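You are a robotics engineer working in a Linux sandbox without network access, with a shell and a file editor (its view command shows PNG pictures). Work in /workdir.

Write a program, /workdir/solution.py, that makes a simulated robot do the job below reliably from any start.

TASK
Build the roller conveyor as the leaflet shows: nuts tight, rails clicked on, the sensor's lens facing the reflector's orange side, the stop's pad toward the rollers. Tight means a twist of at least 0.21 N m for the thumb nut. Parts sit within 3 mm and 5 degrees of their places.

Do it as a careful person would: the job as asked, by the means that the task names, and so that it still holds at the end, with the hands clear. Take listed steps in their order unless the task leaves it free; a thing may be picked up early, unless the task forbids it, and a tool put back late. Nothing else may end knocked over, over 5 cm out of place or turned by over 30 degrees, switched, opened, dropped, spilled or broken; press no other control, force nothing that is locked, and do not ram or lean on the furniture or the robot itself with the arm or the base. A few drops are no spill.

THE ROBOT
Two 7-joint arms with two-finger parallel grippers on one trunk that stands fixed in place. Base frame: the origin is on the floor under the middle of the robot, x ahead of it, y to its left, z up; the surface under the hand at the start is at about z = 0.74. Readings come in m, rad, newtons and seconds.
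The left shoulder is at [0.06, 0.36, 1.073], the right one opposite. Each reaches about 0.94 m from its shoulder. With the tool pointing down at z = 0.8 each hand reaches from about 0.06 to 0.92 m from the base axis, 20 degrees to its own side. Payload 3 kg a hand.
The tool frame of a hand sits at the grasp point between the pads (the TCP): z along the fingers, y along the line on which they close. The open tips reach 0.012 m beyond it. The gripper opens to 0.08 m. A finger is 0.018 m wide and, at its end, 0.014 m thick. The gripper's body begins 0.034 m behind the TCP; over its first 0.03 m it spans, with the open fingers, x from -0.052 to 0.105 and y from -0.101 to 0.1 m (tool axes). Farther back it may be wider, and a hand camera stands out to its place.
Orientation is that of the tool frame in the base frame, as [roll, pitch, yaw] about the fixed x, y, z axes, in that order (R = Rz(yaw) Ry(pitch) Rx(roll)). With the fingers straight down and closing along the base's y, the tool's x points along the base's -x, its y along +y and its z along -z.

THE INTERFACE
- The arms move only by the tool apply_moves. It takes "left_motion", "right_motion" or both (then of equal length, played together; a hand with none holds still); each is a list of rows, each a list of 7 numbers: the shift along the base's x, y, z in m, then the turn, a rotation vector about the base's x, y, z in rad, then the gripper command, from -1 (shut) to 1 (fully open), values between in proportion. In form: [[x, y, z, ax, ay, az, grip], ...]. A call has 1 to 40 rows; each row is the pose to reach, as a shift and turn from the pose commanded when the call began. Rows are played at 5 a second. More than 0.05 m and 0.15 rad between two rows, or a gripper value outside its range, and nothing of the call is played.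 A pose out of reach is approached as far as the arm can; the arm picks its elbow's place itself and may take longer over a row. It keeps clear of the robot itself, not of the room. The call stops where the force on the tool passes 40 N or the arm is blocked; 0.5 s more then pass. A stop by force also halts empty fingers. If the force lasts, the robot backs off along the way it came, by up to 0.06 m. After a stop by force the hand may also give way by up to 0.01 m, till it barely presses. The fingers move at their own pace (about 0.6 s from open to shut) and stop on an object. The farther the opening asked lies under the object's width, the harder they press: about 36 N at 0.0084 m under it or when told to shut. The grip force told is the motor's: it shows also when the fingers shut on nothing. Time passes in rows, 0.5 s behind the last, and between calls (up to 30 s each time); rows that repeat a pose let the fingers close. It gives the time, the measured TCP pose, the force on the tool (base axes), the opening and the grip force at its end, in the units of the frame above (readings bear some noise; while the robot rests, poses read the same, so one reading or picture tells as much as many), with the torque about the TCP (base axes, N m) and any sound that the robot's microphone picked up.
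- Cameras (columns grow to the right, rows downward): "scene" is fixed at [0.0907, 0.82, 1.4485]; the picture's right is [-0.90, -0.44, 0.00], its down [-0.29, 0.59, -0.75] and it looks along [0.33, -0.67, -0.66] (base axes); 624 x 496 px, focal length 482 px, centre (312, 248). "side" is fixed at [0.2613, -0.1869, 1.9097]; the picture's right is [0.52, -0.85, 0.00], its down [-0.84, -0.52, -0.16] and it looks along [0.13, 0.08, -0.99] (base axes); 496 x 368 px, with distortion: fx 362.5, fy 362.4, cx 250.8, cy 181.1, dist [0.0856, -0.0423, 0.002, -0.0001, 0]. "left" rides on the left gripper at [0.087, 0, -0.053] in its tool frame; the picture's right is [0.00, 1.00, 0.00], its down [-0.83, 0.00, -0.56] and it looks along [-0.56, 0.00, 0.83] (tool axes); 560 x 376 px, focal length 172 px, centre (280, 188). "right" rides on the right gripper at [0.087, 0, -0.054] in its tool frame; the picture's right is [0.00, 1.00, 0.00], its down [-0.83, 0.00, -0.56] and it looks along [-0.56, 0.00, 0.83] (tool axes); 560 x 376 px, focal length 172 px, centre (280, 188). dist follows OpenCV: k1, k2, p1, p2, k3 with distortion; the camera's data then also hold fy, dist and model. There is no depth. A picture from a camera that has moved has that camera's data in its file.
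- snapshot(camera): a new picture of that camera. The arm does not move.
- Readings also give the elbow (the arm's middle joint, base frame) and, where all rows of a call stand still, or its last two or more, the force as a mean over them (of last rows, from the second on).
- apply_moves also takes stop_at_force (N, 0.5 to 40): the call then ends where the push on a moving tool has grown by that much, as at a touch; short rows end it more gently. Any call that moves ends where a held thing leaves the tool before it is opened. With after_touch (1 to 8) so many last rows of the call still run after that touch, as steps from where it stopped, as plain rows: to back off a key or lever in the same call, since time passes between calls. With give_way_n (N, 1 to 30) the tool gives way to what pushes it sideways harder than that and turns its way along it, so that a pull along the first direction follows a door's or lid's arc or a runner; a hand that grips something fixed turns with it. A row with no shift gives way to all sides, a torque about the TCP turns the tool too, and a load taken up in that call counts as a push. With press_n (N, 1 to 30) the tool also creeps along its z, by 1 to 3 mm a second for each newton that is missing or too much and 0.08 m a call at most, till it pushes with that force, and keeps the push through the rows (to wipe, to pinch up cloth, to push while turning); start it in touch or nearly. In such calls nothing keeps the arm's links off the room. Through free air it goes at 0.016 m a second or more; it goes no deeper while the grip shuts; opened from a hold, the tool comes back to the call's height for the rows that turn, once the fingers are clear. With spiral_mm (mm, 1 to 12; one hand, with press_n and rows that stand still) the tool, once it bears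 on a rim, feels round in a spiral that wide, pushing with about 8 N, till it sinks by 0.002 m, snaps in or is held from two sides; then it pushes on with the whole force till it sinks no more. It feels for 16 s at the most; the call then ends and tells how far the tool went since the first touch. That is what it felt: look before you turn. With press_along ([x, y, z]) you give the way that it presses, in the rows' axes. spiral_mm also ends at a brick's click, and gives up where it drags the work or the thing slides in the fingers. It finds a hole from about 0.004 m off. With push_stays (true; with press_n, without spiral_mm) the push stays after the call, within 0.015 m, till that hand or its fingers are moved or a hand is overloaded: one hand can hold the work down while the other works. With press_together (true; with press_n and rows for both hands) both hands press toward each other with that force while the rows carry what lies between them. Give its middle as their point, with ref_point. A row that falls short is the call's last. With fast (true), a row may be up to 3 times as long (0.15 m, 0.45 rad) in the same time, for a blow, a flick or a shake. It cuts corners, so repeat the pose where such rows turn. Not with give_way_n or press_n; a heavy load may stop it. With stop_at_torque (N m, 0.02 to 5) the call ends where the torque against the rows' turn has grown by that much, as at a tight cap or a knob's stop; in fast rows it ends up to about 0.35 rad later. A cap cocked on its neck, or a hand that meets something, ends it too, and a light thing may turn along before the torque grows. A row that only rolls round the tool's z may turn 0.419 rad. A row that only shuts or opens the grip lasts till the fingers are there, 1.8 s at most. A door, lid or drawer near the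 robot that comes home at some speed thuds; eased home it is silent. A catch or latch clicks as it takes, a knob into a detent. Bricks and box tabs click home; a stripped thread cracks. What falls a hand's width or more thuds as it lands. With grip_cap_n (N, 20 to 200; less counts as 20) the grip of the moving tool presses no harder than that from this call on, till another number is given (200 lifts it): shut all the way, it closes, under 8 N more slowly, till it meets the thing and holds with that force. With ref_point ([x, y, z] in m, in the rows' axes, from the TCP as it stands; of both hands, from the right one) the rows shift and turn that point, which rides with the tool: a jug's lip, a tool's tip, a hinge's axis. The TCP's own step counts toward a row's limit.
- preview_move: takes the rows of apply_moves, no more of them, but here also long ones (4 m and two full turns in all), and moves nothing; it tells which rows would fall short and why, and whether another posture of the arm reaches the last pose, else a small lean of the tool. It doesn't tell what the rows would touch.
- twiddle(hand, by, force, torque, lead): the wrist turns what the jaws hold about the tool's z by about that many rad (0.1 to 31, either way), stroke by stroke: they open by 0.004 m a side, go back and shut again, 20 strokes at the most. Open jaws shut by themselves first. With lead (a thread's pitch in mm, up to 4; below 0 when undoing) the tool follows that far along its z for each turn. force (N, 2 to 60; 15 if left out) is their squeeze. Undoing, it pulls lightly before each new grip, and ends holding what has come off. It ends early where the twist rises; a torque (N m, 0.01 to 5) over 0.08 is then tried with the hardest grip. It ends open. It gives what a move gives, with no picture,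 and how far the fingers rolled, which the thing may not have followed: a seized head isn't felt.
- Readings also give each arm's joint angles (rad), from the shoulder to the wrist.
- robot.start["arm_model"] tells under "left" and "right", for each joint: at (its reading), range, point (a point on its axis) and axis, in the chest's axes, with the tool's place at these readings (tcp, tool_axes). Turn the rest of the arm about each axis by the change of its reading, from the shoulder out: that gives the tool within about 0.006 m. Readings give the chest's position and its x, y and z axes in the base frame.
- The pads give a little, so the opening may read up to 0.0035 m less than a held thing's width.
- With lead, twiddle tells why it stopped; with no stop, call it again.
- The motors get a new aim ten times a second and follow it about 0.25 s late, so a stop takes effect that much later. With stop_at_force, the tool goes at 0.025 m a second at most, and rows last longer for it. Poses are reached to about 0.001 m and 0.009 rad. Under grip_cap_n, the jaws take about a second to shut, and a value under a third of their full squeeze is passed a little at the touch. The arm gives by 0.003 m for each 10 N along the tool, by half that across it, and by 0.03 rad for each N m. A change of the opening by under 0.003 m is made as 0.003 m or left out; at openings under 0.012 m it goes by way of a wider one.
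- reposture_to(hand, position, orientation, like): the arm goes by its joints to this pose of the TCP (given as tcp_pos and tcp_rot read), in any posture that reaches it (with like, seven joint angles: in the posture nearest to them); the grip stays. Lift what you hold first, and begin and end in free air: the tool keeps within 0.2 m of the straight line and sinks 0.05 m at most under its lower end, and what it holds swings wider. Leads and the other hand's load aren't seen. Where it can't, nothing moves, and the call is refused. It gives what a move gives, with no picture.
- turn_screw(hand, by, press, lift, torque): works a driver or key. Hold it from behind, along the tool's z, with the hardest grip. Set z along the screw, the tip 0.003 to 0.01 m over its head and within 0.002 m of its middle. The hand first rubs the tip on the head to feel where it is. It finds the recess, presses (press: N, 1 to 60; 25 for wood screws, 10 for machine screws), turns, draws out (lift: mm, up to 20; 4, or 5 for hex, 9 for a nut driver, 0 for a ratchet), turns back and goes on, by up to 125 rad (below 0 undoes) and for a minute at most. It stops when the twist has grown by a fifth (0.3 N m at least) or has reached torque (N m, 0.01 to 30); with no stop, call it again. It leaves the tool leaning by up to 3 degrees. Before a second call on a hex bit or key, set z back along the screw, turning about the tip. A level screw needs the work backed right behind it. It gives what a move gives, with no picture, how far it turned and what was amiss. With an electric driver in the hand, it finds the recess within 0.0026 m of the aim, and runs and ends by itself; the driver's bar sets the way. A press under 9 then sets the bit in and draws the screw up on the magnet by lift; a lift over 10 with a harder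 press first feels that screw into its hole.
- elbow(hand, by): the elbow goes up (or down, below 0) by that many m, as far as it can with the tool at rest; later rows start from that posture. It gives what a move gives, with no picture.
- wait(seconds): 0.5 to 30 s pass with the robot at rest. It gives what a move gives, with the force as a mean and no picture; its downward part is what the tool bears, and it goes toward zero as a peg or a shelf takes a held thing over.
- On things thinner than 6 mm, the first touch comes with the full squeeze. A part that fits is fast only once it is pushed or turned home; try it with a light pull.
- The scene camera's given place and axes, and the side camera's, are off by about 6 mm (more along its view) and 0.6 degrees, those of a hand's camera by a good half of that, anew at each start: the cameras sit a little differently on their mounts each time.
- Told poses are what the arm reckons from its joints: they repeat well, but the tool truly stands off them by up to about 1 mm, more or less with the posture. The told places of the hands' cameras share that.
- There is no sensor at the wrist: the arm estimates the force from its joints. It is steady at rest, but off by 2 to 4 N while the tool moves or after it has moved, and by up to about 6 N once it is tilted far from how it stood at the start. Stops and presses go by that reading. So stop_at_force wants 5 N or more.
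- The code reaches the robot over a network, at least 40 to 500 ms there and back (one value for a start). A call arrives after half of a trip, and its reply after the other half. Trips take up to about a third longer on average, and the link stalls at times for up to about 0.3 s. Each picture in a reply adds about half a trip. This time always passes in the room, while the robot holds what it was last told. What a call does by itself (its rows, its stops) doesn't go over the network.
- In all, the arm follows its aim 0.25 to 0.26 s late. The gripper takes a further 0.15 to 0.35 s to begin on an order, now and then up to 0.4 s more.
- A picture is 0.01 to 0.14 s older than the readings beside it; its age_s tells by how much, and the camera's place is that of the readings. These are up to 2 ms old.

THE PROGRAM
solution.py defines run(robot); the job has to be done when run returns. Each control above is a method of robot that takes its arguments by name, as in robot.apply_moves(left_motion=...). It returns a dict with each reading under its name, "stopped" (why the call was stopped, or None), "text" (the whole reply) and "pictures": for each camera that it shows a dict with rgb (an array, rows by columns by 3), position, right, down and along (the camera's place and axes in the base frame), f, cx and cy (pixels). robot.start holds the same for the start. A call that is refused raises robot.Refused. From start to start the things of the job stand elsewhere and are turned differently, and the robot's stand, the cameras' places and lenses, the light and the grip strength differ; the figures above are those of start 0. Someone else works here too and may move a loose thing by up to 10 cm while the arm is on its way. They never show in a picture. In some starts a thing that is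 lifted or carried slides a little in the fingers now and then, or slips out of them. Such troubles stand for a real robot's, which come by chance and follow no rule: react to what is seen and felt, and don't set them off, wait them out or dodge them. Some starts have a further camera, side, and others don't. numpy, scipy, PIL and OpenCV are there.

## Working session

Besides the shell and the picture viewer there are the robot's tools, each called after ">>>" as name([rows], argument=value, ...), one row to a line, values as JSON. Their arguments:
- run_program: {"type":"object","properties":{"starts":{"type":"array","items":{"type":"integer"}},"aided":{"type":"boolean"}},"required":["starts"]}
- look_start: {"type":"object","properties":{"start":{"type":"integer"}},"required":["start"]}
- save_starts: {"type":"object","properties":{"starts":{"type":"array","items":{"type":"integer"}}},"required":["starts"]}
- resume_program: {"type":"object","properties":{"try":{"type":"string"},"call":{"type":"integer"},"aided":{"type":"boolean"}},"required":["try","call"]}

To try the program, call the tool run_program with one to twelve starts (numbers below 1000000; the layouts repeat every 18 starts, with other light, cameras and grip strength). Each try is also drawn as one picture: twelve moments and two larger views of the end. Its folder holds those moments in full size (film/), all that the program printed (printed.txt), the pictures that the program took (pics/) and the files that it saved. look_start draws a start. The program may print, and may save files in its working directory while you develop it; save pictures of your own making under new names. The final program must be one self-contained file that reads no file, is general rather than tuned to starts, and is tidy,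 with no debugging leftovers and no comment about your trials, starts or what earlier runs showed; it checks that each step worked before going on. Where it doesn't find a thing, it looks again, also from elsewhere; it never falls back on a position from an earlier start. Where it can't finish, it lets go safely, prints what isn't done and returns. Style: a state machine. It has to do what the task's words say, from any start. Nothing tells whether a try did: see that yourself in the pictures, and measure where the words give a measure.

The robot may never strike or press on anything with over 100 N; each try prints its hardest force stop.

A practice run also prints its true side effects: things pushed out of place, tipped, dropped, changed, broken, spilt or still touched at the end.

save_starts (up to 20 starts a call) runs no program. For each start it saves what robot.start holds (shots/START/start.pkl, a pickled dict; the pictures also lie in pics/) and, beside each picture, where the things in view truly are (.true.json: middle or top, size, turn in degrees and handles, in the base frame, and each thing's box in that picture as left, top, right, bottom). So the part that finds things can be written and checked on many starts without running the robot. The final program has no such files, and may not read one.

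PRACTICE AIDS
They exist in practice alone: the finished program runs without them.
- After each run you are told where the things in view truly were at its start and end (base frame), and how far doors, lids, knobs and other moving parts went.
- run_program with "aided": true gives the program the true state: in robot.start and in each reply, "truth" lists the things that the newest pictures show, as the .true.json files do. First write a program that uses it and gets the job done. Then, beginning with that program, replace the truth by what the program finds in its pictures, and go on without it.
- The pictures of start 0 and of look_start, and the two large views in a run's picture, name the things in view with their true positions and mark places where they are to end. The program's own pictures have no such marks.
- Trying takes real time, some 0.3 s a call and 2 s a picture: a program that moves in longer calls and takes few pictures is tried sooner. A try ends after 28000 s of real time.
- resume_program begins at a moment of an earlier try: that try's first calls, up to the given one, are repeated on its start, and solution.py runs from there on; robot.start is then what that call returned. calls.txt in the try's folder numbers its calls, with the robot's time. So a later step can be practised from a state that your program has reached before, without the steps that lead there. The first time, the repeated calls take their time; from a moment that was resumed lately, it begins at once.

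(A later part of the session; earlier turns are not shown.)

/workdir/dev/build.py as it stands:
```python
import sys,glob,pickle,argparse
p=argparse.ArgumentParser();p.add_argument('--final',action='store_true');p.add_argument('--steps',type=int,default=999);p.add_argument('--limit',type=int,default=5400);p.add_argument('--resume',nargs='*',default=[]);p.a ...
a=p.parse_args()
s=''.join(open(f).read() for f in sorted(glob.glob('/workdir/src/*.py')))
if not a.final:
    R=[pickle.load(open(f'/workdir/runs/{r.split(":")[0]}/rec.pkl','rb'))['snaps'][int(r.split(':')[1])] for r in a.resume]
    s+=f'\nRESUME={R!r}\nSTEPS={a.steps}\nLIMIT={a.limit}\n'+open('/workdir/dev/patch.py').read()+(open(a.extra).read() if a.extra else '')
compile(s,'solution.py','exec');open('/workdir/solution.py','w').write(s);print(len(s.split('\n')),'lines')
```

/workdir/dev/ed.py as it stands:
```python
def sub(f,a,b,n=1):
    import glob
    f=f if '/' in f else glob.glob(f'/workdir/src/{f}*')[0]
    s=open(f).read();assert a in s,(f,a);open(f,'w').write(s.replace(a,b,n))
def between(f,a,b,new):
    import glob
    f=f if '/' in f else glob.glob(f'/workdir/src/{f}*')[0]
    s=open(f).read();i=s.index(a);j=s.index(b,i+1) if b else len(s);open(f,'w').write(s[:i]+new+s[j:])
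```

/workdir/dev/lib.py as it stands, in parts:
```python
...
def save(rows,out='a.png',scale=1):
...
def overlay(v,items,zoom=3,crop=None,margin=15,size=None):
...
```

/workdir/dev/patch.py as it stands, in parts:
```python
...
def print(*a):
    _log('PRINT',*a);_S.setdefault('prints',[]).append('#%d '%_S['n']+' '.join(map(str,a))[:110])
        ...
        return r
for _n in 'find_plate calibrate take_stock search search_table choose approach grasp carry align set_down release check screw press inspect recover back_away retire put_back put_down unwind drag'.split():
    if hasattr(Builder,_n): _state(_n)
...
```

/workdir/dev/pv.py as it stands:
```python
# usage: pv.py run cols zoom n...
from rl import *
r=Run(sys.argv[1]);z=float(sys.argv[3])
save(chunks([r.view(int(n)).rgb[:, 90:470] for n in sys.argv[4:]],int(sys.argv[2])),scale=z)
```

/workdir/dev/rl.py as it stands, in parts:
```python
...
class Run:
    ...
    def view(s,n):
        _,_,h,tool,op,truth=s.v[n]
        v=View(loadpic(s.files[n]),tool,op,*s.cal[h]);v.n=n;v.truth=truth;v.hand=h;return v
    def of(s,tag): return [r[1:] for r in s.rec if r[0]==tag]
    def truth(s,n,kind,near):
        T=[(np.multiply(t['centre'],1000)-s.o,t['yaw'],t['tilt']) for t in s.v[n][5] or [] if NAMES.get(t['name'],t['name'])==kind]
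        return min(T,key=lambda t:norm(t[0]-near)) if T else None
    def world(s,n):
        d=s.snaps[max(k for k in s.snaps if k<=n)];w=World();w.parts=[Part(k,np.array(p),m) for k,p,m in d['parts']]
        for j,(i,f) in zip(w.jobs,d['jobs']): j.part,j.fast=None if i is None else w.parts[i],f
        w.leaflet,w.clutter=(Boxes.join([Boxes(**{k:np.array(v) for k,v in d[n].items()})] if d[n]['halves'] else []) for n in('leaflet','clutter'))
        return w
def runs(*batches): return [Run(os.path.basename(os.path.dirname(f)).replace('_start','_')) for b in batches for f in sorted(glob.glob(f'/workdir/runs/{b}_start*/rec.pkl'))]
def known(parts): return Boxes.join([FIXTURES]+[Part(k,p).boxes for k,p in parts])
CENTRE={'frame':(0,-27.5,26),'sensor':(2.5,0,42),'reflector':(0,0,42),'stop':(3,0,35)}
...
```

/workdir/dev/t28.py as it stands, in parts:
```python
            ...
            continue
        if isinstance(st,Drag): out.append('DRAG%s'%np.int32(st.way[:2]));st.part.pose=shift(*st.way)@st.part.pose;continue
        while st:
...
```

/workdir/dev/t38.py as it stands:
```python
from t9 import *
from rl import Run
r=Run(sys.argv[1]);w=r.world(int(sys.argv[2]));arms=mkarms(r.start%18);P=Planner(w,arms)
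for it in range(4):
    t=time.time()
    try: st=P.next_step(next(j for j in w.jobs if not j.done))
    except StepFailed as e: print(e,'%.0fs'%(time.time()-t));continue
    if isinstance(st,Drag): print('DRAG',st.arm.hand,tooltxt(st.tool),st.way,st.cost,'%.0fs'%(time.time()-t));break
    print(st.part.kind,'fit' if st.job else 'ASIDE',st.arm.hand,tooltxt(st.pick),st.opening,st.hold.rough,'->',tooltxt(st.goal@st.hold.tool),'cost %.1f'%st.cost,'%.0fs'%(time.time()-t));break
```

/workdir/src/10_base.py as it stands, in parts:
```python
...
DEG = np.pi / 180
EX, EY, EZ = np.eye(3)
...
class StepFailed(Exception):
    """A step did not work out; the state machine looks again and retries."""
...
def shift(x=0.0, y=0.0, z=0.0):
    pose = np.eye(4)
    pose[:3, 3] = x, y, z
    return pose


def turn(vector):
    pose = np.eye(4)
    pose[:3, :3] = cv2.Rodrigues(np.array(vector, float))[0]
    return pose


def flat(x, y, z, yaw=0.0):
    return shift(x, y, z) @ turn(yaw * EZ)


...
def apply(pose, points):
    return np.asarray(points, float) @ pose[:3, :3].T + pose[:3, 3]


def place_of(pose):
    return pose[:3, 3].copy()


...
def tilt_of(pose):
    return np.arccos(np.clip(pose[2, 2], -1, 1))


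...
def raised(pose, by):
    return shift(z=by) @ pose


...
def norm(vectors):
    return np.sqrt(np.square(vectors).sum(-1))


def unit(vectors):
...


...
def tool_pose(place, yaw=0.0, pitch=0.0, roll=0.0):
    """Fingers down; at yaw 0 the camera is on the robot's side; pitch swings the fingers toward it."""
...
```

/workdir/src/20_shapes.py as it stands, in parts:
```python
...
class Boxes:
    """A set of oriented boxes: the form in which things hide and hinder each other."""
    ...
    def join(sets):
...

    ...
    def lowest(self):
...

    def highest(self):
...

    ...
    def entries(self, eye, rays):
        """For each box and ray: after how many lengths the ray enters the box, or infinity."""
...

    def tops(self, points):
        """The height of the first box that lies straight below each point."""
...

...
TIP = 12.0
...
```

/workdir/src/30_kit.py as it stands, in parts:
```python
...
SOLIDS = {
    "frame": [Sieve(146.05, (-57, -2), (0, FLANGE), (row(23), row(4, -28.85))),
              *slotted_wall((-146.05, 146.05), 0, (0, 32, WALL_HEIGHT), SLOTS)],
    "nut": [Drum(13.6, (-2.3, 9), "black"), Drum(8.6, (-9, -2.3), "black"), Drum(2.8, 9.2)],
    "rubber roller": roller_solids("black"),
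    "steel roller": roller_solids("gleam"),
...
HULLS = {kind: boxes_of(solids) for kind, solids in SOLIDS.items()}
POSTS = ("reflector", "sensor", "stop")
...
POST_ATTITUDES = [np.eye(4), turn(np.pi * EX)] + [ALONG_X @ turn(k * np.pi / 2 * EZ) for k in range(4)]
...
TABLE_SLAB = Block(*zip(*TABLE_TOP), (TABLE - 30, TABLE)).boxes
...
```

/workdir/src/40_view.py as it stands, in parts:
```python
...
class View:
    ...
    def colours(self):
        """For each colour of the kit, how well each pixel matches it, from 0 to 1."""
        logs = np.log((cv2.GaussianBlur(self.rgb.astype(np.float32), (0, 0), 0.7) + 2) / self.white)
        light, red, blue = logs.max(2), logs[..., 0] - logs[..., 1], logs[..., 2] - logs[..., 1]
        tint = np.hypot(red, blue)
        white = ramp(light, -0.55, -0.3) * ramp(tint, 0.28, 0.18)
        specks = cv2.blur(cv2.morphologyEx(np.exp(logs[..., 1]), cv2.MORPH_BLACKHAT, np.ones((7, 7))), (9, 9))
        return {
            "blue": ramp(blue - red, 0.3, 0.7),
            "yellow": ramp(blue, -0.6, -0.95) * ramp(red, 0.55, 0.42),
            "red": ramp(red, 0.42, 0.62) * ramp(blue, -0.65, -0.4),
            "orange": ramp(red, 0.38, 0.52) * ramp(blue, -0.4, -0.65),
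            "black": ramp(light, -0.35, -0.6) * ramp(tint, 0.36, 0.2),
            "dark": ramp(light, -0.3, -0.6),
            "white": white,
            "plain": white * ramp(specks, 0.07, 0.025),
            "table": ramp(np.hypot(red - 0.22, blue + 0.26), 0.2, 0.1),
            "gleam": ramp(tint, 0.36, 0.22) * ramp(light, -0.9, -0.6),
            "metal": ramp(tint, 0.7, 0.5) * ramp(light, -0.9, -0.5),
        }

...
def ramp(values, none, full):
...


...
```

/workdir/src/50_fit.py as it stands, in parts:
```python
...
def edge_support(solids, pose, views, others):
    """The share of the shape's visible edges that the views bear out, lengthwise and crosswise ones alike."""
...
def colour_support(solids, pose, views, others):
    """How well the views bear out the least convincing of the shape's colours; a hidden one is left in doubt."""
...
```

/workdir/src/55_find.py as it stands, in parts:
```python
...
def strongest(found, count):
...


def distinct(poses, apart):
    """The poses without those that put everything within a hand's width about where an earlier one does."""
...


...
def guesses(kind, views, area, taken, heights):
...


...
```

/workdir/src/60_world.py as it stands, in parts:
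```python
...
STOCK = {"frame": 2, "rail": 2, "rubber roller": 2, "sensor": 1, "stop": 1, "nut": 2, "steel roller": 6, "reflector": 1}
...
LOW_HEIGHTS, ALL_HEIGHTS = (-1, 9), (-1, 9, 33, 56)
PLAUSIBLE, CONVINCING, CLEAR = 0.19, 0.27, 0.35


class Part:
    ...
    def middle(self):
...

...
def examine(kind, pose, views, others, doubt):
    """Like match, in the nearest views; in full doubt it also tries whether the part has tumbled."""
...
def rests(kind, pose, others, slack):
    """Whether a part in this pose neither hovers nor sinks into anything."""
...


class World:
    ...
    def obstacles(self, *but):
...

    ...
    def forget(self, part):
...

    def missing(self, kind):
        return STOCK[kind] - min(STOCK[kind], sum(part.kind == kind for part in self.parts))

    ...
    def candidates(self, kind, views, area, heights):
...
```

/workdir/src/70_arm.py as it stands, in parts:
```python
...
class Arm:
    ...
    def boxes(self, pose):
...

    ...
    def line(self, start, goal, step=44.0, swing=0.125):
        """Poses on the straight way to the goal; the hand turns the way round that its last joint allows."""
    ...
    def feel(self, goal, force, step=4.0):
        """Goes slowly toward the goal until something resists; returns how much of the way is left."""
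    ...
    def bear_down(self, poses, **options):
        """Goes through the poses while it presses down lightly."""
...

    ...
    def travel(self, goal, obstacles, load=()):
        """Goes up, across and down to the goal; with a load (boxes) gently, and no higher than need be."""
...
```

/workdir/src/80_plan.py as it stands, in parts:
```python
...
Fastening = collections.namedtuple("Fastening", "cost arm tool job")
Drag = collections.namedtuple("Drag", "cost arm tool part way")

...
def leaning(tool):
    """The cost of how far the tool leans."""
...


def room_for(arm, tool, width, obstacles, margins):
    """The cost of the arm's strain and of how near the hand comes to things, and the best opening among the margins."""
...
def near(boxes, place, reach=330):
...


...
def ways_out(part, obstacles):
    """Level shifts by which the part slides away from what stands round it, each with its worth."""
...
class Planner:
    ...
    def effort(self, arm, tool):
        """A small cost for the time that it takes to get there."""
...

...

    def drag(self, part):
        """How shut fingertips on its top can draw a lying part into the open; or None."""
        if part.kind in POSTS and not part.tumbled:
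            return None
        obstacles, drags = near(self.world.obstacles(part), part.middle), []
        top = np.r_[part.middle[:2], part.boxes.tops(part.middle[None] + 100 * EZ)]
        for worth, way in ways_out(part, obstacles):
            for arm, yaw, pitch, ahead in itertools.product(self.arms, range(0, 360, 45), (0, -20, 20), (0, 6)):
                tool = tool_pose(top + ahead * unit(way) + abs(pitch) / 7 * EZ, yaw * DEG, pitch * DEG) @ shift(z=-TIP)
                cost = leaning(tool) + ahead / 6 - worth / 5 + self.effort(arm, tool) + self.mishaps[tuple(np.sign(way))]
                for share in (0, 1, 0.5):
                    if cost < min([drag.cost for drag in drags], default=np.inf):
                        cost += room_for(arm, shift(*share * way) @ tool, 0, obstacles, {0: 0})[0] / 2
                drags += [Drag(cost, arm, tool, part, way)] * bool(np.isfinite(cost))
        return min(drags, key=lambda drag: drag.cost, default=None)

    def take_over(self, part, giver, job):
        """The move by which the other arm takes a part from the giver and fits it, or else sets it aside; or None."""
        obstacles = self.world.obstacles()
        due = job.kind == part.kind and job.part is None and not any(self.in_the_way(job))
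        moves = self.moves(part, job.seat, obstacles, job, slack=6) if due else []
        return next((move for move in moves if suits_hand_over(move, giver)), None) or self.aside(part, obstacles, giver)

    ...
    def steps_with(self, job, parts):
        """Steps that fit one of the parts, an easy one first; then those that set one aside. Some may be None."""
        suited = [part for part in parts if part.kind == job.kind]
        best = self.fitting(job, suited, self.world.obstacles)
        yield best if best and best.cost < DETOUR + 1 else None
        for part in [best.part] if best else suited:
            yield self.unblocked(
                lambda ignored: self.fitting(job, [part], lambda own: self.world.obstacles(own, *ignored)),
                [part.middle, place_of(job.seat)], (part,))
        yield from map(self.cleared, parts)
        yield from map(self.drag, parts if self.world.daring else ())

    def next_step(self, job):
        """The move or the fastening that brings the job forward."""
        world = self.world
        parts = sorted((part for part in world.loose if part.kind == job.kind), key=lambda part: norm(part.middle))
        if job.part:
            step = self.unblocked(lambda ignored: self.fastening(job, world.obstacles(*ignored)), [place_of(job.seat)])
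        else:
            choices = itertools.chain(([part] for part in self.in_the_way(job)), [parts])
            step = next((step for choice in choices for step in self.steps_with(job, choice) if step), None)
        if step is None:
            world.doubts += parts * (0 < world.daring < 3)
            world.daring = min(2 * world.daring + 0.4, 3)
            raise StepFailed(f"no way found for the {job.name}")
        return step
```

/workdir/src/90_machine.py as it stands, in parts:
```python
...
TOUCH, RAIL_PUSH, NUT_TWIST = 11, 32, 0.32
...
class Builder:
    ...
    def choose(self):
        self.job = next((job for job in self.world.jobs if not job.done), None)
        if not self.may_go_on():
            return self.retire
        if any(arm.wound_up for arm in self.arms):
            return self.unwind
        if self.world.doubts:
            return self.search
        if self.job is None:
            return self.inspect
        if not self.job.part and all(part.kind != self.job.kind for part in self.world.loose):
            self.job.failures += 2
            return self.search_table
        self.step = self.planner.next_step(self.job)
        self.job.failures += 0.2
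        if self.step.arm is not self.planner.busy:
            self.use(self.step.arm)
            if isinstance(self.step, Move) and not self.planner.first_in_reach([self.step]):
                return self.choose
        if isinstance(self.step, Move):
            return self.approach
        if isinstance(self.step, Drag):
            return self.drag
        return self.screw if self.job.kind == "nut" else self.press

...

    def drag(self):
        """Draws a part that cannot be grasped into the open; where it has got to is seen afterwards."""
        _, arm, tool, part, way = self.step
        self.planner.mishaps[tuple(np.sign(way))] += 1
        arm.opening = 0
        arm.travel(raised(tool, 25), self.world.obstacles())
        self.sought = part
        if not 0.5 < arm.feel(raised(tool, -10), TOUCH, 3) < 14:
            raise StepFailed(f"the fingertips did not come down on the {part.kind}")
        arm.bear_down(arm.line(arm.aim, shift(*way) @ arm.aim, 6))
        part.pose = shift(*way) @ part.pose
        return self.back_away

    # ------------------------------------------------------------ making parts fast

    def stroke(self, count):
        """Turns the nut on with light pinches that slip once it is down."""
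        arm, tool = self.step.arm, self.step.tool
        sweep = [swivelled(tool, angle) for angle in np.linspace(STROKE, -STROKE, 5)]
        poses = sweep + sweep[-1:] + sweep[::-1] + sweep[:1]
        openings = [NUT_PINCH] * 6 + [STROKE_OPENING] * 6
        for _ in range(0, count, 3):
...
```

```bash
cd /workdir/dev && python3 pv.py 025_24 3 1.2 477 479 481; ls ../runs/025_start24/film; cat ../src/55_find.py; cat t34.py; sed -n 200,215p ../src/60_world.py
```

```text
00_1123s.png
01_1185s.png
02_1252s.png
03_1327s.png
04_1398s.png
05_1488s.png
06_1575s.png
07_1660s.png
08_1748s.png
09_1842s.png
10_1949s.png
11_1949s.png


# ---------------------------------------------------------------- where things may be

class Overhead:
    """Several views laid over each other on one level; near and steep views count most."""

    def __init__(self, views, area, z, step, steepness=8):
        self.grid, self.step = np.float32(level_grid(*area, z, step)), step
        self.views, self.pixels, self.weights = views, [], []
        for view in views:
            distance = norm(self.grid - np.float32(view.eye))
            self.pixels.append(np.float32(view.project(self.grid)))
            shown = (sample(view.open, self.pixels[-1]) > 0.9) & (view.eye[2] > z + 15)
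            self.weights.append(np.float32(shown * ((view.eye[2] - z) / distance) ** steepness * (250 / distance) ** 2))
        self.cover = sum(self.weights)

    def mean(self, layers):
        return sum(weight * layer for weight, layer in zip(self.weights, layers)) / (self.cover + 0.002)

    def colour(self, *names):
        return self.mean(sample(sum(view.colours[name] for name in names), pixels)
                         for view, pixels in zip(self.views, self.pixels))

    def greys(self):
        return (sample(view.grey, pixels) / view.white.mean() for view, pixels in zip(self.views, self.pixels))

    def streaks(self):
        """As complex numbers: how streaked each place is, and twice the streaks' direction."""
        slopes = (cv2.Sobel(grey, -1, 0, 1) + 1j * cv2.Sobel(grey, -1, 1, 0) for grey in self.greys())
        return self.mean(-slope ** 2 / (abs(slope) ** 2 + (0.35 * self.step) ** 2) for slope in slopes)

    def outside(self, boxes, within=0.0):
        """1 where none of the boxes comes within that height of this level, else 0."""
        mask = np.ones(self.grid.shape[:2], np.float32)
        standing = abs(boxes.middles[:, 2] - self.grid[0, 0, 2]) < boxes.spans[:, 2] + within
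        for corners in (boxes[standing].corners() - self.grid[0, 0]) / self.step:
            cv2.fillConvexPoly(mask, cv2.convexHull(np.int32(corners[:, 1::-1].round())), 0)
        return mask

    def peaks(self, layer_at, pattern, reach, yaws, least, apart):
        """Where and at which yaw a pattern (a function of complex places) suits a layer: (strength, pose) for each."""
        steps = np.arange(-(reach // self.step), reach // self.step + 1) * self.step
        best, turned = np.zeros((2, *self.grid.shape[:2]), np.float32)
        for yaw in yaws:
            kernel = np.float32(pattern((steps[:, None] + 1j * steps) * np.exp(-1j * yaw)))
            strength = cv2.filter2D(np.float32(layer_at(yaw)), -1, kernel / kernel[kernel > 0].sum(),
                                    borderType=cv2.BORDER_CONSTANT)
            turned[strength > best] = yaw
            best = np.maximum(best, strength)
        tops = np.nonzero((best == ndimage.maximum_filter(best, int(apart / self.step))) & (best > least))
        return [(best[at], flat(*self.grid[at], turned[at])) for at in zip(*tops)]

    def bars(self, layer_at, length, width, turns, least):
        def pattern(places):
            beyond = np.maximum(abs(places.real) - length / 2, abs(places.imag) - width / 2)
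            return 1.4 * ramp(beyond, 1, -1) - 0.4 * ramp(beyond, 8, 6)
        return self.peaks(layer_at, pattern, length / 2 + 10, np.arange(turns) * np.pi / turns, least, 18)


def strongest(found, count):
    return [pose for _, pose in sorted(found, key=lambda pair: -pair[0])[:count]]


def distinct(poses, apart):
    """The poses without those that put everything within a hand's width about where an earlier one does."""
    marks = [apply(pose, 80 * np.eye(4, 3)) for pose in poses]
    return [pose for k, pose in enumerate(poses) if all(norm(marks[k] - earlier).max() > apart for earlier in marks[:k])]


def stray_holes(view):
    """The pixels of small dark spots in the view that are not holes of the plate."""
    image = np.log(view.rgb[..., 2] + np.float32(10))
    depth = cv2.GaussianBlur(image, (0, 0), 3.0) - cv2.GaussianBlur(image, (0, 0), 1.3)
    depth = cv2.resize(depth * view.open, None, fx=3, fy=3, interpolation=cv2.INTER_CUBIC)
    pixels = (np.argwhere((depth == ndimage.maximum_filter(depth, 13)) & (depth > 0.025))[:, ::-1] - 1) / 3
    return pixels[cKDTree(view.project(PLATE.holes)).query(pixels)[0] > 1.3]


def grown_lattice(pixels, seed, steps):
    """Which of the pixels go on with the lattice that has these two steps at the seed, and their numbers in it."""
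    mapping = np.linalg.inv(np.r_[np.c_[steps.T, seed], [EZ]])
    for radius, slack in ((1.8, 0.25), (3, 0.2), (5, 0.15), (8, 0.12), (13, 0.12), (24, 0.12)):
        numbers = cv2.perspectiveTransform(pixels[None], mapping)[0]
        good = (norm(numbers) < radius) & (norm(numbers - numbers.round()) < slack)
        good[good] = (norm(numbers[good, None] - numbers[good]) < 1.7).sum(1) > 2
        mapping = cv2.findHomography(pixels[good], numbers[good].round())[0] if good.sum() > 6 else None
        if mapping is None:
            break
    return good, numbers[good].round()


def lattices(view):
    """Patches of holes at the kit's pitch on any plane: for each its pose (z toward the camera) and holes' places."""
    pixels = stray_holes(view)
    free, tree = np.ones(len(pixels), bool), cKDTree(pixels)
    for k in range(len(pixels) if len(pixels) > 20 else 0):
        steps = pixels[tree.query(pixels[k], 9)[1][1:]] - pixels[k]
        steps = steps[norm(steps[:, None] + steps).min(1) < 0.2 * norm(steps)]
        crossing = np.flatnonzero(abs(unit(steps) @ unit(steps[:1]).T) < 0.85)
        if not free[k] or not len(crossing):
            continue
        good, numbers = grown_lattice(pixels, pixels[k], steps[[0, crossing[0]]])
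        if len(numbers) < 18:
            continue
        free &= ~good
        # Seen aslant, a diagonal may have been taken for a side.
        shears = [np.array([[1, a, 0], [b, 1, 0]]) for a, b in ((0, 0), (1, 0), (-1, 0), (0, 1), (0, -1))]
        misfit, pose, places = min(((*view.resect(PITCH * numbers @ shear, pixels[good]), PITCH * numbers @ shear)
                                    for shear in shears), key=lambda found: found[0])
        if misfit < 0.8:
            yield pose, places


def frame_guesses(views, taken):
    """Poses that put the flange's holes on a patch of holes in one view and suit the edges in that view best."""
    flange, poses = SOLIDS["frame"][0], []
    attitudes = [turn(k * np.pi / 2 * EZ) @ turn(over * EX) for k in range(4) for over in (0, np.pi)]
    for view in views:
        for plane, places in lattices(view):
            ways = [shift(*places[norm(places).argmin()]) @ attitude @ shift(*-hole)
                    for attitude in attitudes for hole in flange.holes]
            counts = np.array([flange.boxes.hold(apply(inv(way), places), 1).sum() for way in ways])
            ways = [plane @ way for way, count in zip(ways, counts) if count > max(16, 0.93 * counts.max())]
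            poses += strongest([(edge_support(SOLIDS["frame"], way, [view], taken), way) for way in ways
                                if HULLS["frame"].moved(way).lowest() > TABLE - 16], 4)
    return distinct(poses, 3)


def bar_guesses(kind, views, area, taken, heights):
    found = []
    for z in heights:
        level = Overhead(views, area, z, 1.5 if kind == "steel roller" else 2.5)
        free = level.outside(taken)
        if kind == "steel roller":
            streaks = level.streaks() * free * (1 - 0.7 * level.colour("table", "blue"))
            found += level.bars(lambda yaw: (streaks * np.exp(-2j * yaw)).real, 76, 17, 24, 0.12)
        else:
            layer = level.colour(SOLIDS[kind][0].colour) * free
            length, width, turns = {"rail": (299, 14, 120), "nut": (24, 24, 1), "rubber roller": (76, 20, 24)}[kind]
            found += level.bars(lambda yaw: layer, length, width, turns, 0.3)
    return strongest(found, len(heights) * (24 if kind == "steel roller" else 5))


def post_guesses(kind, views, area, taken):
    """Poses that put the post's head where its colour shows in all views at once."""
    head = SOLIDS[kind][0]
    front_colours = {solid.colour for solid in SOLIDS[kind][2:]}
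    grids, layers = [], []
    for z in np.arange(TABLE + 9, 70, 10):
        level = Overhead(views, area, z, 3.0, steepness=0)
        own, front = level.colour(head.colour.replace("white", "plain")), level.colour(*front_colours)
        agreed = np.minimum(own + front, np.minimum(3 * own, 1)) ** 4 * (1 + ramp(front, 0, 0.25) * (kind == "reflector"))
        agreed *= level.outside(taken.grown(6)) * ramp(level.cover - np.max(level.weights, 0), 0.2, 1)
        layers.append(cv2.blur(agreed, (4, 4)) - cv2.blur(agreed, (17, 17)) if kind == "reflector"
                      else cv2.GaussianBlur(agreed, (0, 0), 5))
        grids.append(level.grid)
    layers, grids = ndimage.gaussian_filter(np.array(layers), 0.7), np.array(grids)
    tops = (layers == ndimage.maximum_filter(layers, (5, 11, 11))) & (layers > max(0.1, 0.6 * layers.max()))
    return [flat(*place - sunk * EZ, yaw) @ attitude @ shift(*-head.boxes.middles[0])
            for place in strongest(list(zip(layers[tops], grids[tops])), 6) for attitude in POST_ATTITUDES
            for sunk in (0, head.boxes.moved(attitude).spans[0, 2] - 2) for yaw in np.arange(12) * np.pi / 6]


def guesses(kind, views, area, taken, heights):
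    if kind == "frame":
        return frame_guesses(views, taken)
    if kind in POSTS:
        return post_guesses(kind, views, area, taken)
    return bar_guesses(kind, views, area, taken, heights)


def covered(views, taken, narrowest):
    """The patches of the table top that something other than the taken boxes covers, as points."""
    level = Overhead(views, TABLE_TOP, TABLE, 3.0)
    mask = np.uint8((level.colour("table") < 0.3) & (level.cover > 0.003)) * np.uint8(level.outside(taken, 100))
    for how, size in ((cv2.MORPH_OPEN, narrowest), (cv2.MORPH_CLOSE, 30)):
        mask = cv2.morphologyEx(mask, how, np.ones((size // 3 | 1,) * 2, np.uint8))
    count, labels = cv2.connectedComponents(mask)
    patches = [level.grid[labels == label] for label in range(1, count)]
    return sorted((patch for patch in patches if len(patch) > 350), key=len, reverse=True)


def leaflet_at(x, y, yaw, half_width):
    return Block((-2, 120), half_width, (0, 310)).boxes.moved(flat(x, y, TABLE, yaw) @ turn(LEAFLET_LEAN * EY))


def find_leaflet(views):
    """The leaning leaflet as an obstacle: the largest covered patch beyond the plate; or None."""
    patches = covered(views, Block((-400, 135), 700, 50).boxes, 45)
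    if not patches or np.ptp(patches[0][:, 1]) < 300:
        return None
    x, y = patches[0][:, :2].T
    columns = np.unique(y[abs(y - np.median(y)) < 130])
    slope, offset = theilslopes([x[y == column].min() for column in columns], columns)[:2]
    foot = y[x - offset - slope * y < 25]
    middle = (foot.min() + foot.max()) / 2
    return leaflet_at(offset + slope * middle, middle, -np.arctan(slope), np.ptp(foot) / 2 + 6)


def find_clutter(views, taken):
    """Boxes round whatever else lies on the table, strip by strip."""
    strips = [strip for patch in covered(views, taken, 6)
              for strip in np.array_split(patch[patch[:, 1].argsort(), :2], np.ptp(patch[:, 1]) // 20 + 1)]
    return boxes_of(Block(*zip(strip.min(0) - 3, strip.max(0) + 3), (TABLE, TABLE + CLUTTER_HEIGHT)) for strip in strips)
from rl import *
r=Run(sys.argv[1]);n0=int(sys.argv[2]);K=sys.argv[3]
for ns,area,heights,parts in r.of('find'):
    if ns[0]!=n0: continue
    V=[r.view(n) for n in ns];w=r.world(ns[0]);w.parts=[Part(*p) for p in parts]
    o=w.known();ground=Boxes.join([o,TABLE_SLAB]);print(np.array(area).ravel(),'leaflet',w.leaflet.corners()[0][[0,2]].round().ravel())
    for q in guesses(K,V,area,o,heights)[:6]:
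        for p in settled(K,q,ground) if K in LYING else [q]:
            m,e=examine(K,p,V,o,1.);print(place_of(q),place_of(p),rests(K,p,ground,16),'%.2f'%m,place_of(e),'h%.0f'%(heading_of(e)/DEG),rests(K,e,ground,3),'%.1f'%Part(K,e).body.clearance(o))
    save([[v.rgb[:,90:470] for v in V[:3]]])
                 and self.sighting(part, views, 0.3).merit < PLAUSIBLE]
        seen = self.sighting(sought, views, 1.0)
        possible = any(job.takes(seen) for job in self.jobs if job.part is None) or (
            self.is_new(seen) and rests(seen.kind, seen.pose, Boxes.join([self.known(), TABLE_SLAB]), 3))
        if possible and seen.convincing:
            self.add(seen)
        count = len(self.parts)
        self.find_missing(views, area, ALL_HEIGHTS, {part.kind for part in self.loose} & {*ROLLERS})
        faint += [part for part in self.parts[count:] if norm((part.middle - sought.middle)[:2]) > 90]
        if possible and seen.merit > PLAUSIBLE and self.missing(seen.kind) and not any(map(seen.doubles, self.parts)):
            self.add(seen)
        if seen not in self.parts and not sought.convincing:
            self.mirages.append(sought)
        self.doubts += faint
```

View /workdir/v/a.png

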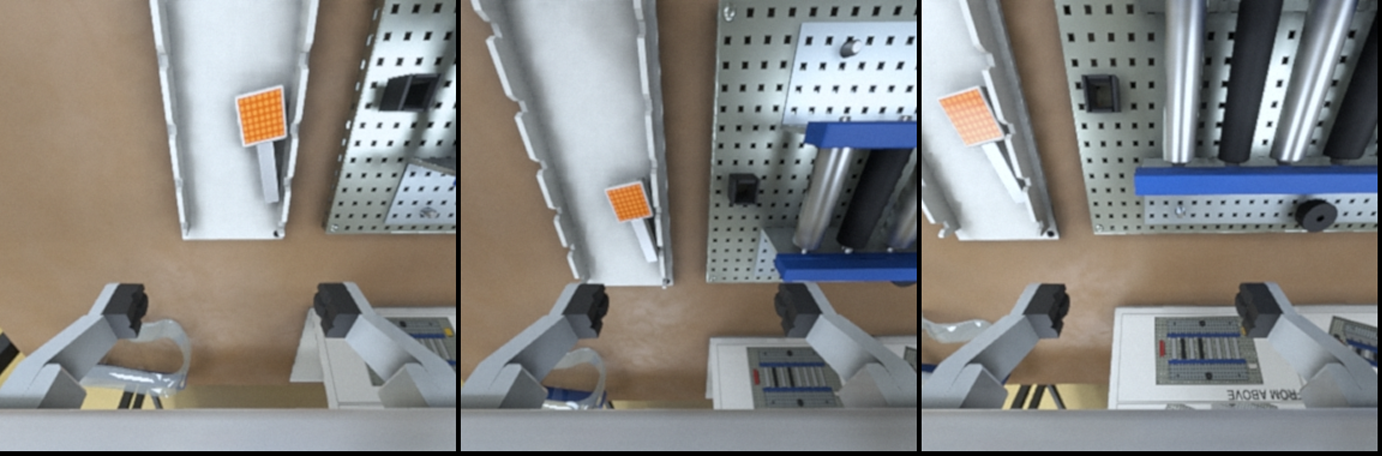

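```bash
cd /workdir/dev && cat > /tmp/e.py <<'E'
from ed import *
between('55','        agreed = np.minimum(own + front','        agreed *= level.outside','''        # Orange shows on the reflector alone, whereas the other fronts are as dark as many things.
        telling = 1 + 5 * front if kind == "reflector" else np.minimum(3 * own, 1) ** 4
        agreed = np.minimum(own + front, 1) ** 4 * telling
''')
between('80','    def drag(self, part):','    def take_over','''    def nudge(self, part):
        """How shut fingertips can push a lying part into the open, or else draw it there by its top; or None."""
        others, everything = (near(self.world.obstacles(*but), part.middle) for but in ([part], []))
        top, best = np.r_[part.middle[:2], part.boxes.tops(part.middle[None] + 100 * EZ)], None
        for worth, way in ways_out(part, others) if part.tumbled or part.kind not in POSTS else ():
            ahead = unit(way)
            rear = part.middle + (part.boxes.entries(part.middle - 200 * ahead, ahead[None]).min() - 200) * ahead
            touches = [(rear - gap * ahead - 2 * EZ, False) for gap in (14, 26)]
            touches += [(top + off * ahead, True) for off in (0, 6)]
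            for arm, (tip, on_top), yaw, pitch in itertools.product(self.arms, touches, range(0, 360, 45), (0, -20, 20)):
                tool = tool_pose(tip + abs(pitch) / 7 * EZ, yaw * DEG, pitch * DEG) @ shift(z=-TIP)
                cost = 4 * on_top + leaning(tool) - worth / 5 + self.effort(arm, tool) + self.mishaps[tuple(np.sign(way))]
                for share in (0, 1, 0.67, 0.33):
                    if cost < (best.cost if best else np.inf):
                        moved = shift(*share * way) @ tool
                        cost += room_for(arm, moved, 0, others if share or on_top else everything, {0: 0})[0] / 3
                if cost < (best.cost if best else np.inf):
                    best = Nudge(cost, arm, tool, part, way, on_top)
        return best

''')
sub('80','Drag = collections.namedtuple("Drag", "cost arm tool part way")','Nudge = collections.namedtuple("Nudge", "cost arm tool part way on_top")')
sub('80','map(self.drag,','map(self.nudge,')
sub('90','''Drag):
            return self.drag''','''Nudge):
            return self.nudge''')
between('90','    def drag(self):','    # ------------------------------------------------------------ making','''    def nudge(self):
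        """Slides a part that cannot be grasped into the open; where it has got to is seen afterwards."""
        _, arm, tool, part, way, on_top = self.step
        self.planner.mishaps[tuple(np.sign(way))] += 1
        arm.opening = 0
        arm.travel(raised(tool, 25), self.world.obstacles())
        self.sought = part
        touched = arm.feel(raised(tool, -8 * on_top), TOUCH, 3) > 1
        if touched != on_top:
            raise StepFailed(f"the fingertips did not come down as planned at the {part.kind}")
        if on_top:
            arm.bear_down(arm.line(arm.aim, shift(*way) @ arm.aim, 6))
        else:
            arm.feel(shift(*way) @ tool, TOUCH)
        part.pose = shift(*(place_of(arm.pose) - place_of(tool))[:2]) @ part.pose
        return self.back_away

''')
sub('/workdir/dev/patch.py',"unwind drag'","unwind nudge'")
sub('/workdir/dev/t38.py',"Drag): print('DRAG',","Nudge): print('NUDGE',st.on_top,")
sub('/workdir/dev/t28.py',"Drag): out.append('DRAG%s'%","Nudge): out.append(('DRAG%s' if st.on_top else 'PUSH%s')%")
E
PYTHONPATH=. python3 /tmp/e.py; python3 t38.py 024_24 472; cat > t40.py <<'E'
# replay all post searches in the runs: usage t40.py batches
from rl import *
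for r in runs(*sys.argv[1:]):
    k=0
    for ns,area,heights,parts in r.of('find'):
        for K in POSTS:
            if any(p[0]==K for p in parts) or k>3: continue
            k+=len(ns)<12
            V=[r.view(n) for n in ns];w=r.world(max(ns[0],min(r.snaps)));w.parts=[Part(*p) for p in parts]
            if len(ns)>12: w.parts=[p for p in r.world(min(r.snaps)).parts if list(STOCK).index(p.kind)<list(STOCK).index(K)]
            C=w.candidates(K,V,area,heights);out=[];seen=[]
            for m,p in C:
                c=apply(p,CENTRE[K])
                if all(norm(c-q)>25 for q in seen):
                    seen.append(c);t=next((t for n in ns[::-1] if (t:=r.truth(n,K,c))),None)
                    out.append('m%.2f t%.0f e%s'%(m,tilt_of(p)/DEG,t and round(norm(t[0]-c))))
            print(r.name,ns[0],K,' | '.join(out[:3]),flush=True)
E
python3 t40.py 024 025
```

```text
no way found for the reflector 1s
NUDGE False right [  11 -215   11] yaw90 lean0 [120.   0.   0.] -4.169019599332655 2s
024_24 461 reflector m0.18 t99 e319 | m0.17 t94 e344 | m0.13 t95 e428
024_24 468 reflector m0.43 t85 e1 | m0.30 t103 e35 | m0.22 t92 e49
025_24 477 reflector m0.12 t87 e43 | m0.11 t72 e33 | m0.07 t78 e36
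025_24 483 reflector m0.10 t0 e35
025_24 497 reflector m0.20 t96 e296 | m0.20 t103 e151 | m0.19 t99 e240
025_24 505 reflector m0.20 t91 e242 | m0.18 t102 e254 | m0.17 t97 e300
```

```bash
cd /workdir/dev && cat > /tmp/d.py <<'E'
from rl import *
r=Run('025_24');ns,area,heights,parts=r.of('find')[0];K='reflector'
V=[r.view(n) for n in ns];w=r.world(ns[0]);w.parts=[Part(*p) for p in parts];o=w.known();ground=Boxes.join([o,TABLE_SLAB])
G=guesses(K,V,area,o,heights);print(len(G),{tuple(Part(K,g).middle.round()[:2]) for g in G},[r.truth(n,K,np.zeros(3)) for n in ns])
res=[]
for g in G:
    if g[2,0]>.9:
        m,e=examine(K,g,V,o,1.);res.append((m,e));print(Part(K,g).middle,g[:2,2],'%.2f'%m,'e%.2f c%.2f'%(edge_support(SOLIDS[K],e,V,o),colour_support(SOLIDS[K],e,V,o)),Part(K,e).middle,rests(K,e,ground,3))
e=max(res,key=lambda p:edge_support(SOLIDS[K],p[1],V,o))[1]
save([[overlay(v,[(SOLIDS[K],e)],size=330) for v in V]]+[[cv2.resize(255*np.dstack([v.colours[c] for c in('orange','white','plain')])[:200,90:420],(330,200)) for v in V]])
E
PYTHONPATH=. python3 /tmp/d.py | head -30
```

```text
Traceback (most recent call last):
  File "/tmp/d.py", line 1, in <module>
    from rl import *
  File "/workdir/dev/rl.py", line 1, in <module>
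    from lib import *
  File "/workdir/dev/lib.py", line 5, in <module>
    exec(compile(open(_f).read(),_f,'exec'),globals())
    ~~~~^^^^^^^^^^^^^^^^^^^^^^^^^^^^^^^^^^^^^^^^^^^^^^
  File "/workdir/src/10_base.py", line 7, in <module>
    import cv2
ModuleNotFoundError: No module named 'cv2'
```

View /workdir/v/a.png

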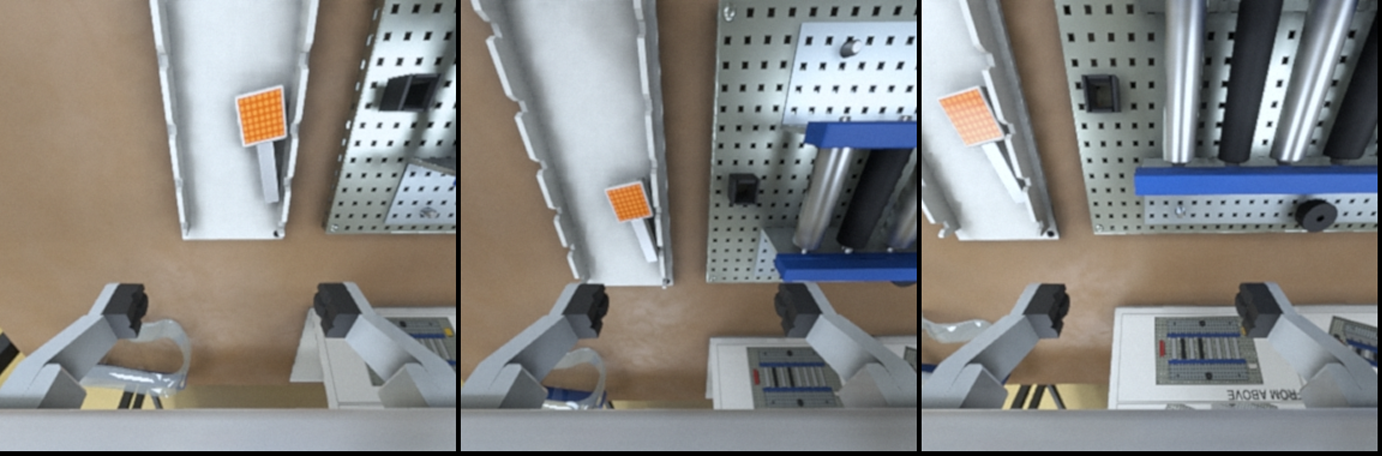

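```bash
cd /workdir/dev && cp /tmp/d.py d.py && python3 d.py | head -30
```

```text
144 {(np.float64(15.0), np.float64(-271.0))} [(array([  38. , -262. ,    0.3]), 102.0, 90), (array([  38. , -262. ,    0.3]), 102.0, 90), (array([  38. , -262. ,    0.3]), 102.0, 90)]
[  15.   -271.18   26.3 ] [1. 0.] 0.05 e0.08 c0.34 [  10.04 -269.09   33.53] False
[  15.   -271.18   26.3 ] [0.87 0.5 ] 0.05 e0.10 c0.26 [  16.14 -272.23   29.69] False
[  15.   -271.18   26.3 ] [0.5  0.87] 0.04 e0.09 c0.25 [  18.81 -268.25   29.53] False
[  15.   -271.18   26.3 ] [0. 1.] 0.04 e0.07 c0.28 [   9.96 -268.12   31.16] False
[  15.   -271.18   26.3 ] [-0.5   0.87] 0.03 e0.06 c0.25 [  13.25 -272.12   26.41] True
[  15.   -271.18   26.3 ] [-0.87  0.5 ] 0.04 e0.09 c0.19 [  19.17 -273.96   28.34] False
[  15.   -271.18   26.3 ] [-1.  0.] 0.06 e0.10 c0.35 [  10.54 -266.7    29.63] False
[  15.   -271.18   26.3 ] [-0.87 -0.5 ] 0.06 e0.11 c0.36 [  10.06 -271.5    26.16] False
[  15.   -271.18   26.3 ] [-0.5  -0.87] 0.04 e0.08 c0.25 [  16.79 -273.65   26.84] False
[  15.   -271.18   26.3 ] [-0. -1.] 0.05 e0.10 c0.27 [  10.91 -274.68   28.13] False
[  15.   -271.18   26.3 ] [ 0.5  -0.87] 0.05 e0.11 c0.25 [  13.19 -274.68   29.76] False
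[  15.   -271.18   26.3 ] [ 0.87 -0.5 ] 0.05 e0.10 c0.22 [  19.2  -270.96   21.8 ] False
[  15.   -271.18   21.6 ] [1. 0.] 0.09 e0.11 c0.56 [  12.13 -269.72   11.47] False
[  15.   -271.18   21.6 ] [0.87 0.5 ] 0.05 e0.09 c0.31 [  13.54 -273.57   16.55] False
[  15.   -271.18   21.6 ] [0.5  0.87] 0.04 e0.08 c0.33 [  16.06 -269.61   23.31] True
[  15.   -271.18   21.6 ] [0. 1.] 0.06 e0.09 c0.39 [  10.7  -264.8    17.41] True
[  15.   -271.18   21.6 ] [-0.5   0.87] 0.06 e0.09 c0.40 [  12.06 -271.63   13.63] True
[  15.   -271.18   21.6 ] [-0.87  0.5 ] 0.03 e0.07 c0.20 [  21.73 -278.76   15.86] False
[  15.   -271.18   21.6 ] [-1.  0.] 0.11 e0.16 c0.43 [  13.84 -271.27   17.9 ] False
[  15.   -271.18   21.6 ] [-0.87 -0.5 ] 0.08 e0.12 c0.47 [  11.65 -271.27   13.26] True
[  15.   -271.18   21.6 ] [-0.5  -0.87] 0.04 e0.07 c0.32 [  15.11 -272.25   22.92] False
[  15.   -271.18   21.6 ] [-0. -1.] 0.05 e0.08 c0.36 [   8.92 -269.87   20.81] True
[  15.   -271.18   21.6 ] [ 0.5  -0.87] 0.06 e0.10 c0.43 [  11.18 -271.97   12.67] True
[  15.   -271.18   21.6 ] [ 0.87 -0.5 ] 0.05 e0.11 c0.26 [  19.97 -270.05   16.34] True
```

View /workdir/v/a.png

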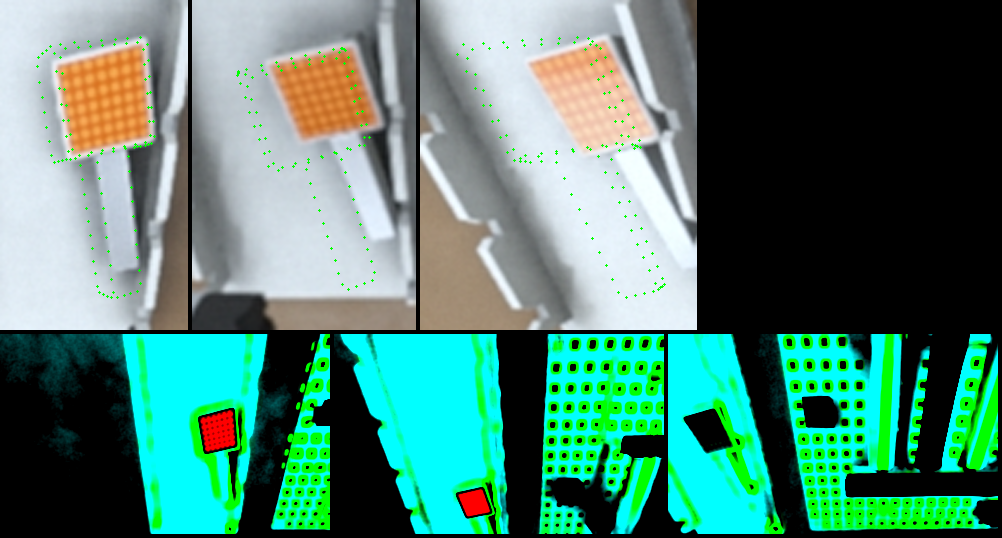

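```bash
cd /workdir/dev && cat > e.py <<'E'
from ed import *
sub('40','''"orange": ramp(red, 0.38, 0.52) * ramp(blue, -0.4, -0.65),''','''"orange": np.maximum(ramp(red, 0.38, 0.52) * ramp(blue, -0.4, -0.65), glaring),''')
sub('40','''        specks = cv2.blur''','''        glaring = ramp(light, 0.2, 0.35) * ramp(red, 0.1, 0.18) * ramp(blue, -0.04, -0.12) * ramp(blue, -0.8, -0.6)
        specks = cv2.blur''')
between('55','    return [flat(*place - sunk','def guesses','''    ground, poses = Boxes.join([taken, TABLE_SLAB]), []
    for place, attitude in itertools.product(strongest(list(zip(layers[tops], grids[tops])), 6), POST_ATTITUDES):
        centred = attitude @ shift(*-head.boxes.middles[0])
        # The place may be the head's middle or its top, or the post may lie on the ground below it.
        heights = (place[2], place[2] + 2 - head.boxes.moved(centred).highest(),
                   ground.tops(place[None])[0] - HULLS[kind].moved(centred).lowest())
        poses += [pose @ turn(yaw * DEG * EZ) @ centred
                  for pose in distinct([shift(*place[:2], z) for z in heights], 3) for yaw in range(0, 360, 30)]
    return poses


''')
sub('80',"map(self.nudge, parts if self.world.daring else ())","(self.nudge(part) for part in parts if part.convincing and self.world.daring)")
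E
python3 e.py; (python3 t40.py 024 025 022 > /tmp/a.txt & python3 t40.py 018 019 020 > /tmp/b.txt; wait); cat /tmp/a.txt /tmp/b.txt
```

```text
Still running in the background as job /tmp/bash_jobs.1000/7de064a962c4 (pid 16603).
```

```bash
cat /tmp/a.txt /tmp/b.txt | awk '{k=$1" "$2; if(k!=p) printf "\n%s",k; p=k; $1="";$2=""; printf "%s;",$0}' | sed 's/reflector/R/; s/sensor/Se/; s/stop/St/; s/m0\./m/g'
```

```text
024_24 461  R m18 t99 e319 | m17 t94 e344 | m13 t95 e428;
024_24 468  R m43 t85 e1 | m30 t103 e35 | m22 t92 e49;
025_24 477  R m29 t88 e0 | m15 t89 e35 | m13 t94 e38;
025_24 483  R m30 t89 e1 | m18 t86 e33 | m16 t90 e36;
025_24 497  R m24 t88 e225 | m20 t96 e49 | m20 t103 e151;
025_24 505  R m20 t91 e242 | m20 t90 e134 | m18 t102 e254;
022_19 5  R m53 t1 e0 | m08 t89 e32 | m08 t81 e37;  Se m43 t1 e0 | m06 t72 e26 | m05 t88 e34;  St m34 t0 e3 | m12 t69 e24 | m05 t89 e33;
022_21 5  R m29 t0 e1 | m20 t80 e461 | m18 t89 e477;  Se m18 t0 e2 | m04 t91 e36 | m02 t89 e30;  St m50 t1 e0 | m07 t97 e34 | m07 t81 e33;
022_21 48  Se;
022_21 54  Se;
022_21 60  Se;
022_21 66  Se;
022_24 5  R m35 t0 e1 | m11 t84 e33 | m07 t90 e38;  Se m38 t1 e3 | m05 t86 e33 | m05 t76 e31;  St m42 t0 e2 | m04 t86 e36 | m04 t85 e29;
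022_25 5  R m32 t1 e1 | m20 t80 e442 | m16 t83 e426;  Se m39 t0 e1 | m05 t83 e37 | m04 t78 e38;  St m39 t1 e1 | m07 t87 e25 | m04 t87 e31;
022_26 5  R m39 t0 e1 | m18 t95 e423 | m18 t85 e612;  Se m34 t1 e1 | m04 t90 e44 | m03 t87 e32;  St m46 t1 e0 | m08 t100 e26 | m06 t100 e29;
022_27 5  R m33 t0 e1 | m15 t0 e380 | m15 t100 e466;  Se m42 t0 e1 | m08 t76 e32 | m08 t73 e33;  St m40 t1 e1 | m05 t86 e33 | m02 t89 e28;
022_28 5  R m42 t1 e0 | m20 t79 e662 | m18 t98 e711;  Se m45 t0 e0 | m04 t81 e34 | m04 t84 e35;  St m56 t0 e1 | m10 t92 e28 | m07 t84 e30;
022_28 182  St m58 t89 e1 | m34 t89 e41 | m10 t81 e33;
018_0 5  R m54 t0 e0 | m14 t93 e352 | m13 t89 e370;  Se m44 t98 e1 | m30 t80 e51 | m18 t84 e40;  St m57 t180 e0 | m07 t88 e42 | m05 t79 e25;
018_1 5  R m56 t0 e0 | m08 t93 e38 | m06 t93 e34;  Se m44 t0 e0 | m08 t70 e31 | m06 t81 e26;  St m50 t1 e1 | m06 t88 e34 | m06 t94 e25;
018_1 435  St m46 t90 e1 | m34 t94 e39 | m09 t79 e30;
018_3 5  R m31 t1 e2 | m20 t93 e636 | m17 t88 e604;  Se m37 t0 e0 | m05 t86 e35 | m03 t95 e38;  St m37 t1 e1 | m08 t82 e26 | m07 t78 e31;
018_7 5  R m35 t0 e1 | m23 t88 e454 | m18 t91 e123;  Se m47 t0 e1 | m03 t84 e37 | m03 t84 e38;  St m53 t0 e1 | m07 t81 e28 | m06 t75 e30;
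018_7 209  R m27 t91 e252 | m24 t103 e138 | m23 t88 e309;
019_0 5  R m55 t0 e1 | m15 t92 e352 | m15 t87 e370;  Se m44 t98 e1 | m31 t80 e51 | m18 t84 e40;  St m61 t180 e0 | m05 t81 e39 | m04 t85 e30;
019_2 5  R m49 t0 e0 | m38 t89 e35 | m16 t86 e47;  Se m54 t0 e0 | m06 t81 e28 | m05 t91 e29;  St m49 t0 e1 | m07 t82 e29 | m06 t77 e30;
019_4 5  R m28 t0 e1 | m15 t179 e217 | m13 t90 e660;  Se m39 t0 e1 | m12 t83 e31 | m09 t91 e33;  St m55 t0 e1 | m07 t73 e27 | m06 t98 e27;
019_4 137  R m33 t99 e1 | m15 t0 e83 | m14 t66 e42;
019_4 143  R m21 t97 e293 | m19 t90 e277 | m19 t179 e278;
019_4 157  R m18 t91 e307 | m17 t95 e310 | m17 t179 e309;
019_4 143  R m19 t76 e129 | m14 t90 e207 | m14 t97 e171;
019_4 178  R m16 t179 e345 | m16 t179 e359 | m13 t0 e208;
019_6 5  R m44 t0 e1 | m12 t84 e33 | m09 t88 e28;  Se m34 t0 e1 | m11 t80 e26 | m09 t92 e34;  St m45 t0 e2 | m06 t90 e34 | m05 t84 e31;
020_18 5  R m34 t1 e1 | m10 t92 e34 | m07 t90 e44;  Se m41 t99 e1 | m26 t81 e51 | m12 t97 e43;  St m56 t179 e0 | m08 t85 e28 | m05 t81 e39;
020_20 5  R m44 t1 e1 | m35 t91 e36 | m17 t81 e45;  Se m42 t0 e1 | m05 t90 e32 | m04 t87 e34;  St m34 t2 e3 | m07 t81 e28 | m07 t77 e28;
020_22 5  R m34 t0 e1 | m16 t89 e695 | m14 t78 e694;  Se m52 t0 e1 | m12 t79 e35 | m11 t80 e29;  St m45 t1 e1 | m06 t93 e28 | m04 t92 e32;
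020_23 5  R m39 t0 e1 | m08 t81 e35 | m08 t82 e27;  Se m37 t0 e0 | m08 t84 e32 | m06 t81 e27;  St m48 t1 e1 | m13 t72 e27 | m07 t84 e26;
```

```bash
cd /workdir/dev && cat > e.py <<'E'
from ed import *
sub('80','''            world.doubts += parts * (0 < world.daring < 3)
            world.daring = min(2 * world.daring + 0.4, 3)
''','''            world.grow_bolder(parts)
''')
sub('60','''    def missing(self, kind):''','''    def grow_bolder(self, parts):
        """No way was found to these parts: margins shrink, and then the parts themselves come into doubt."""
        for part in parts if self.daring else ():
            if not part.convincing:
                self.forget(part)
                self.mirages.append(part)
            elif self.daring < MOST_DARING:
                self.doubts.append(part)
        self.daring = min(2 * self.daring + 0.4, MOST_DARING)

    def missing(self, kind):''')
sub('60','''0.19, 0.27, 0.35
''','''0.19, 0.27, 0.35
MOST_DARING = 3.0
''')
E
python3 e.py; python3 build.py --resume 024_start24:472 --limit 900
```

```text
2483 lines
```

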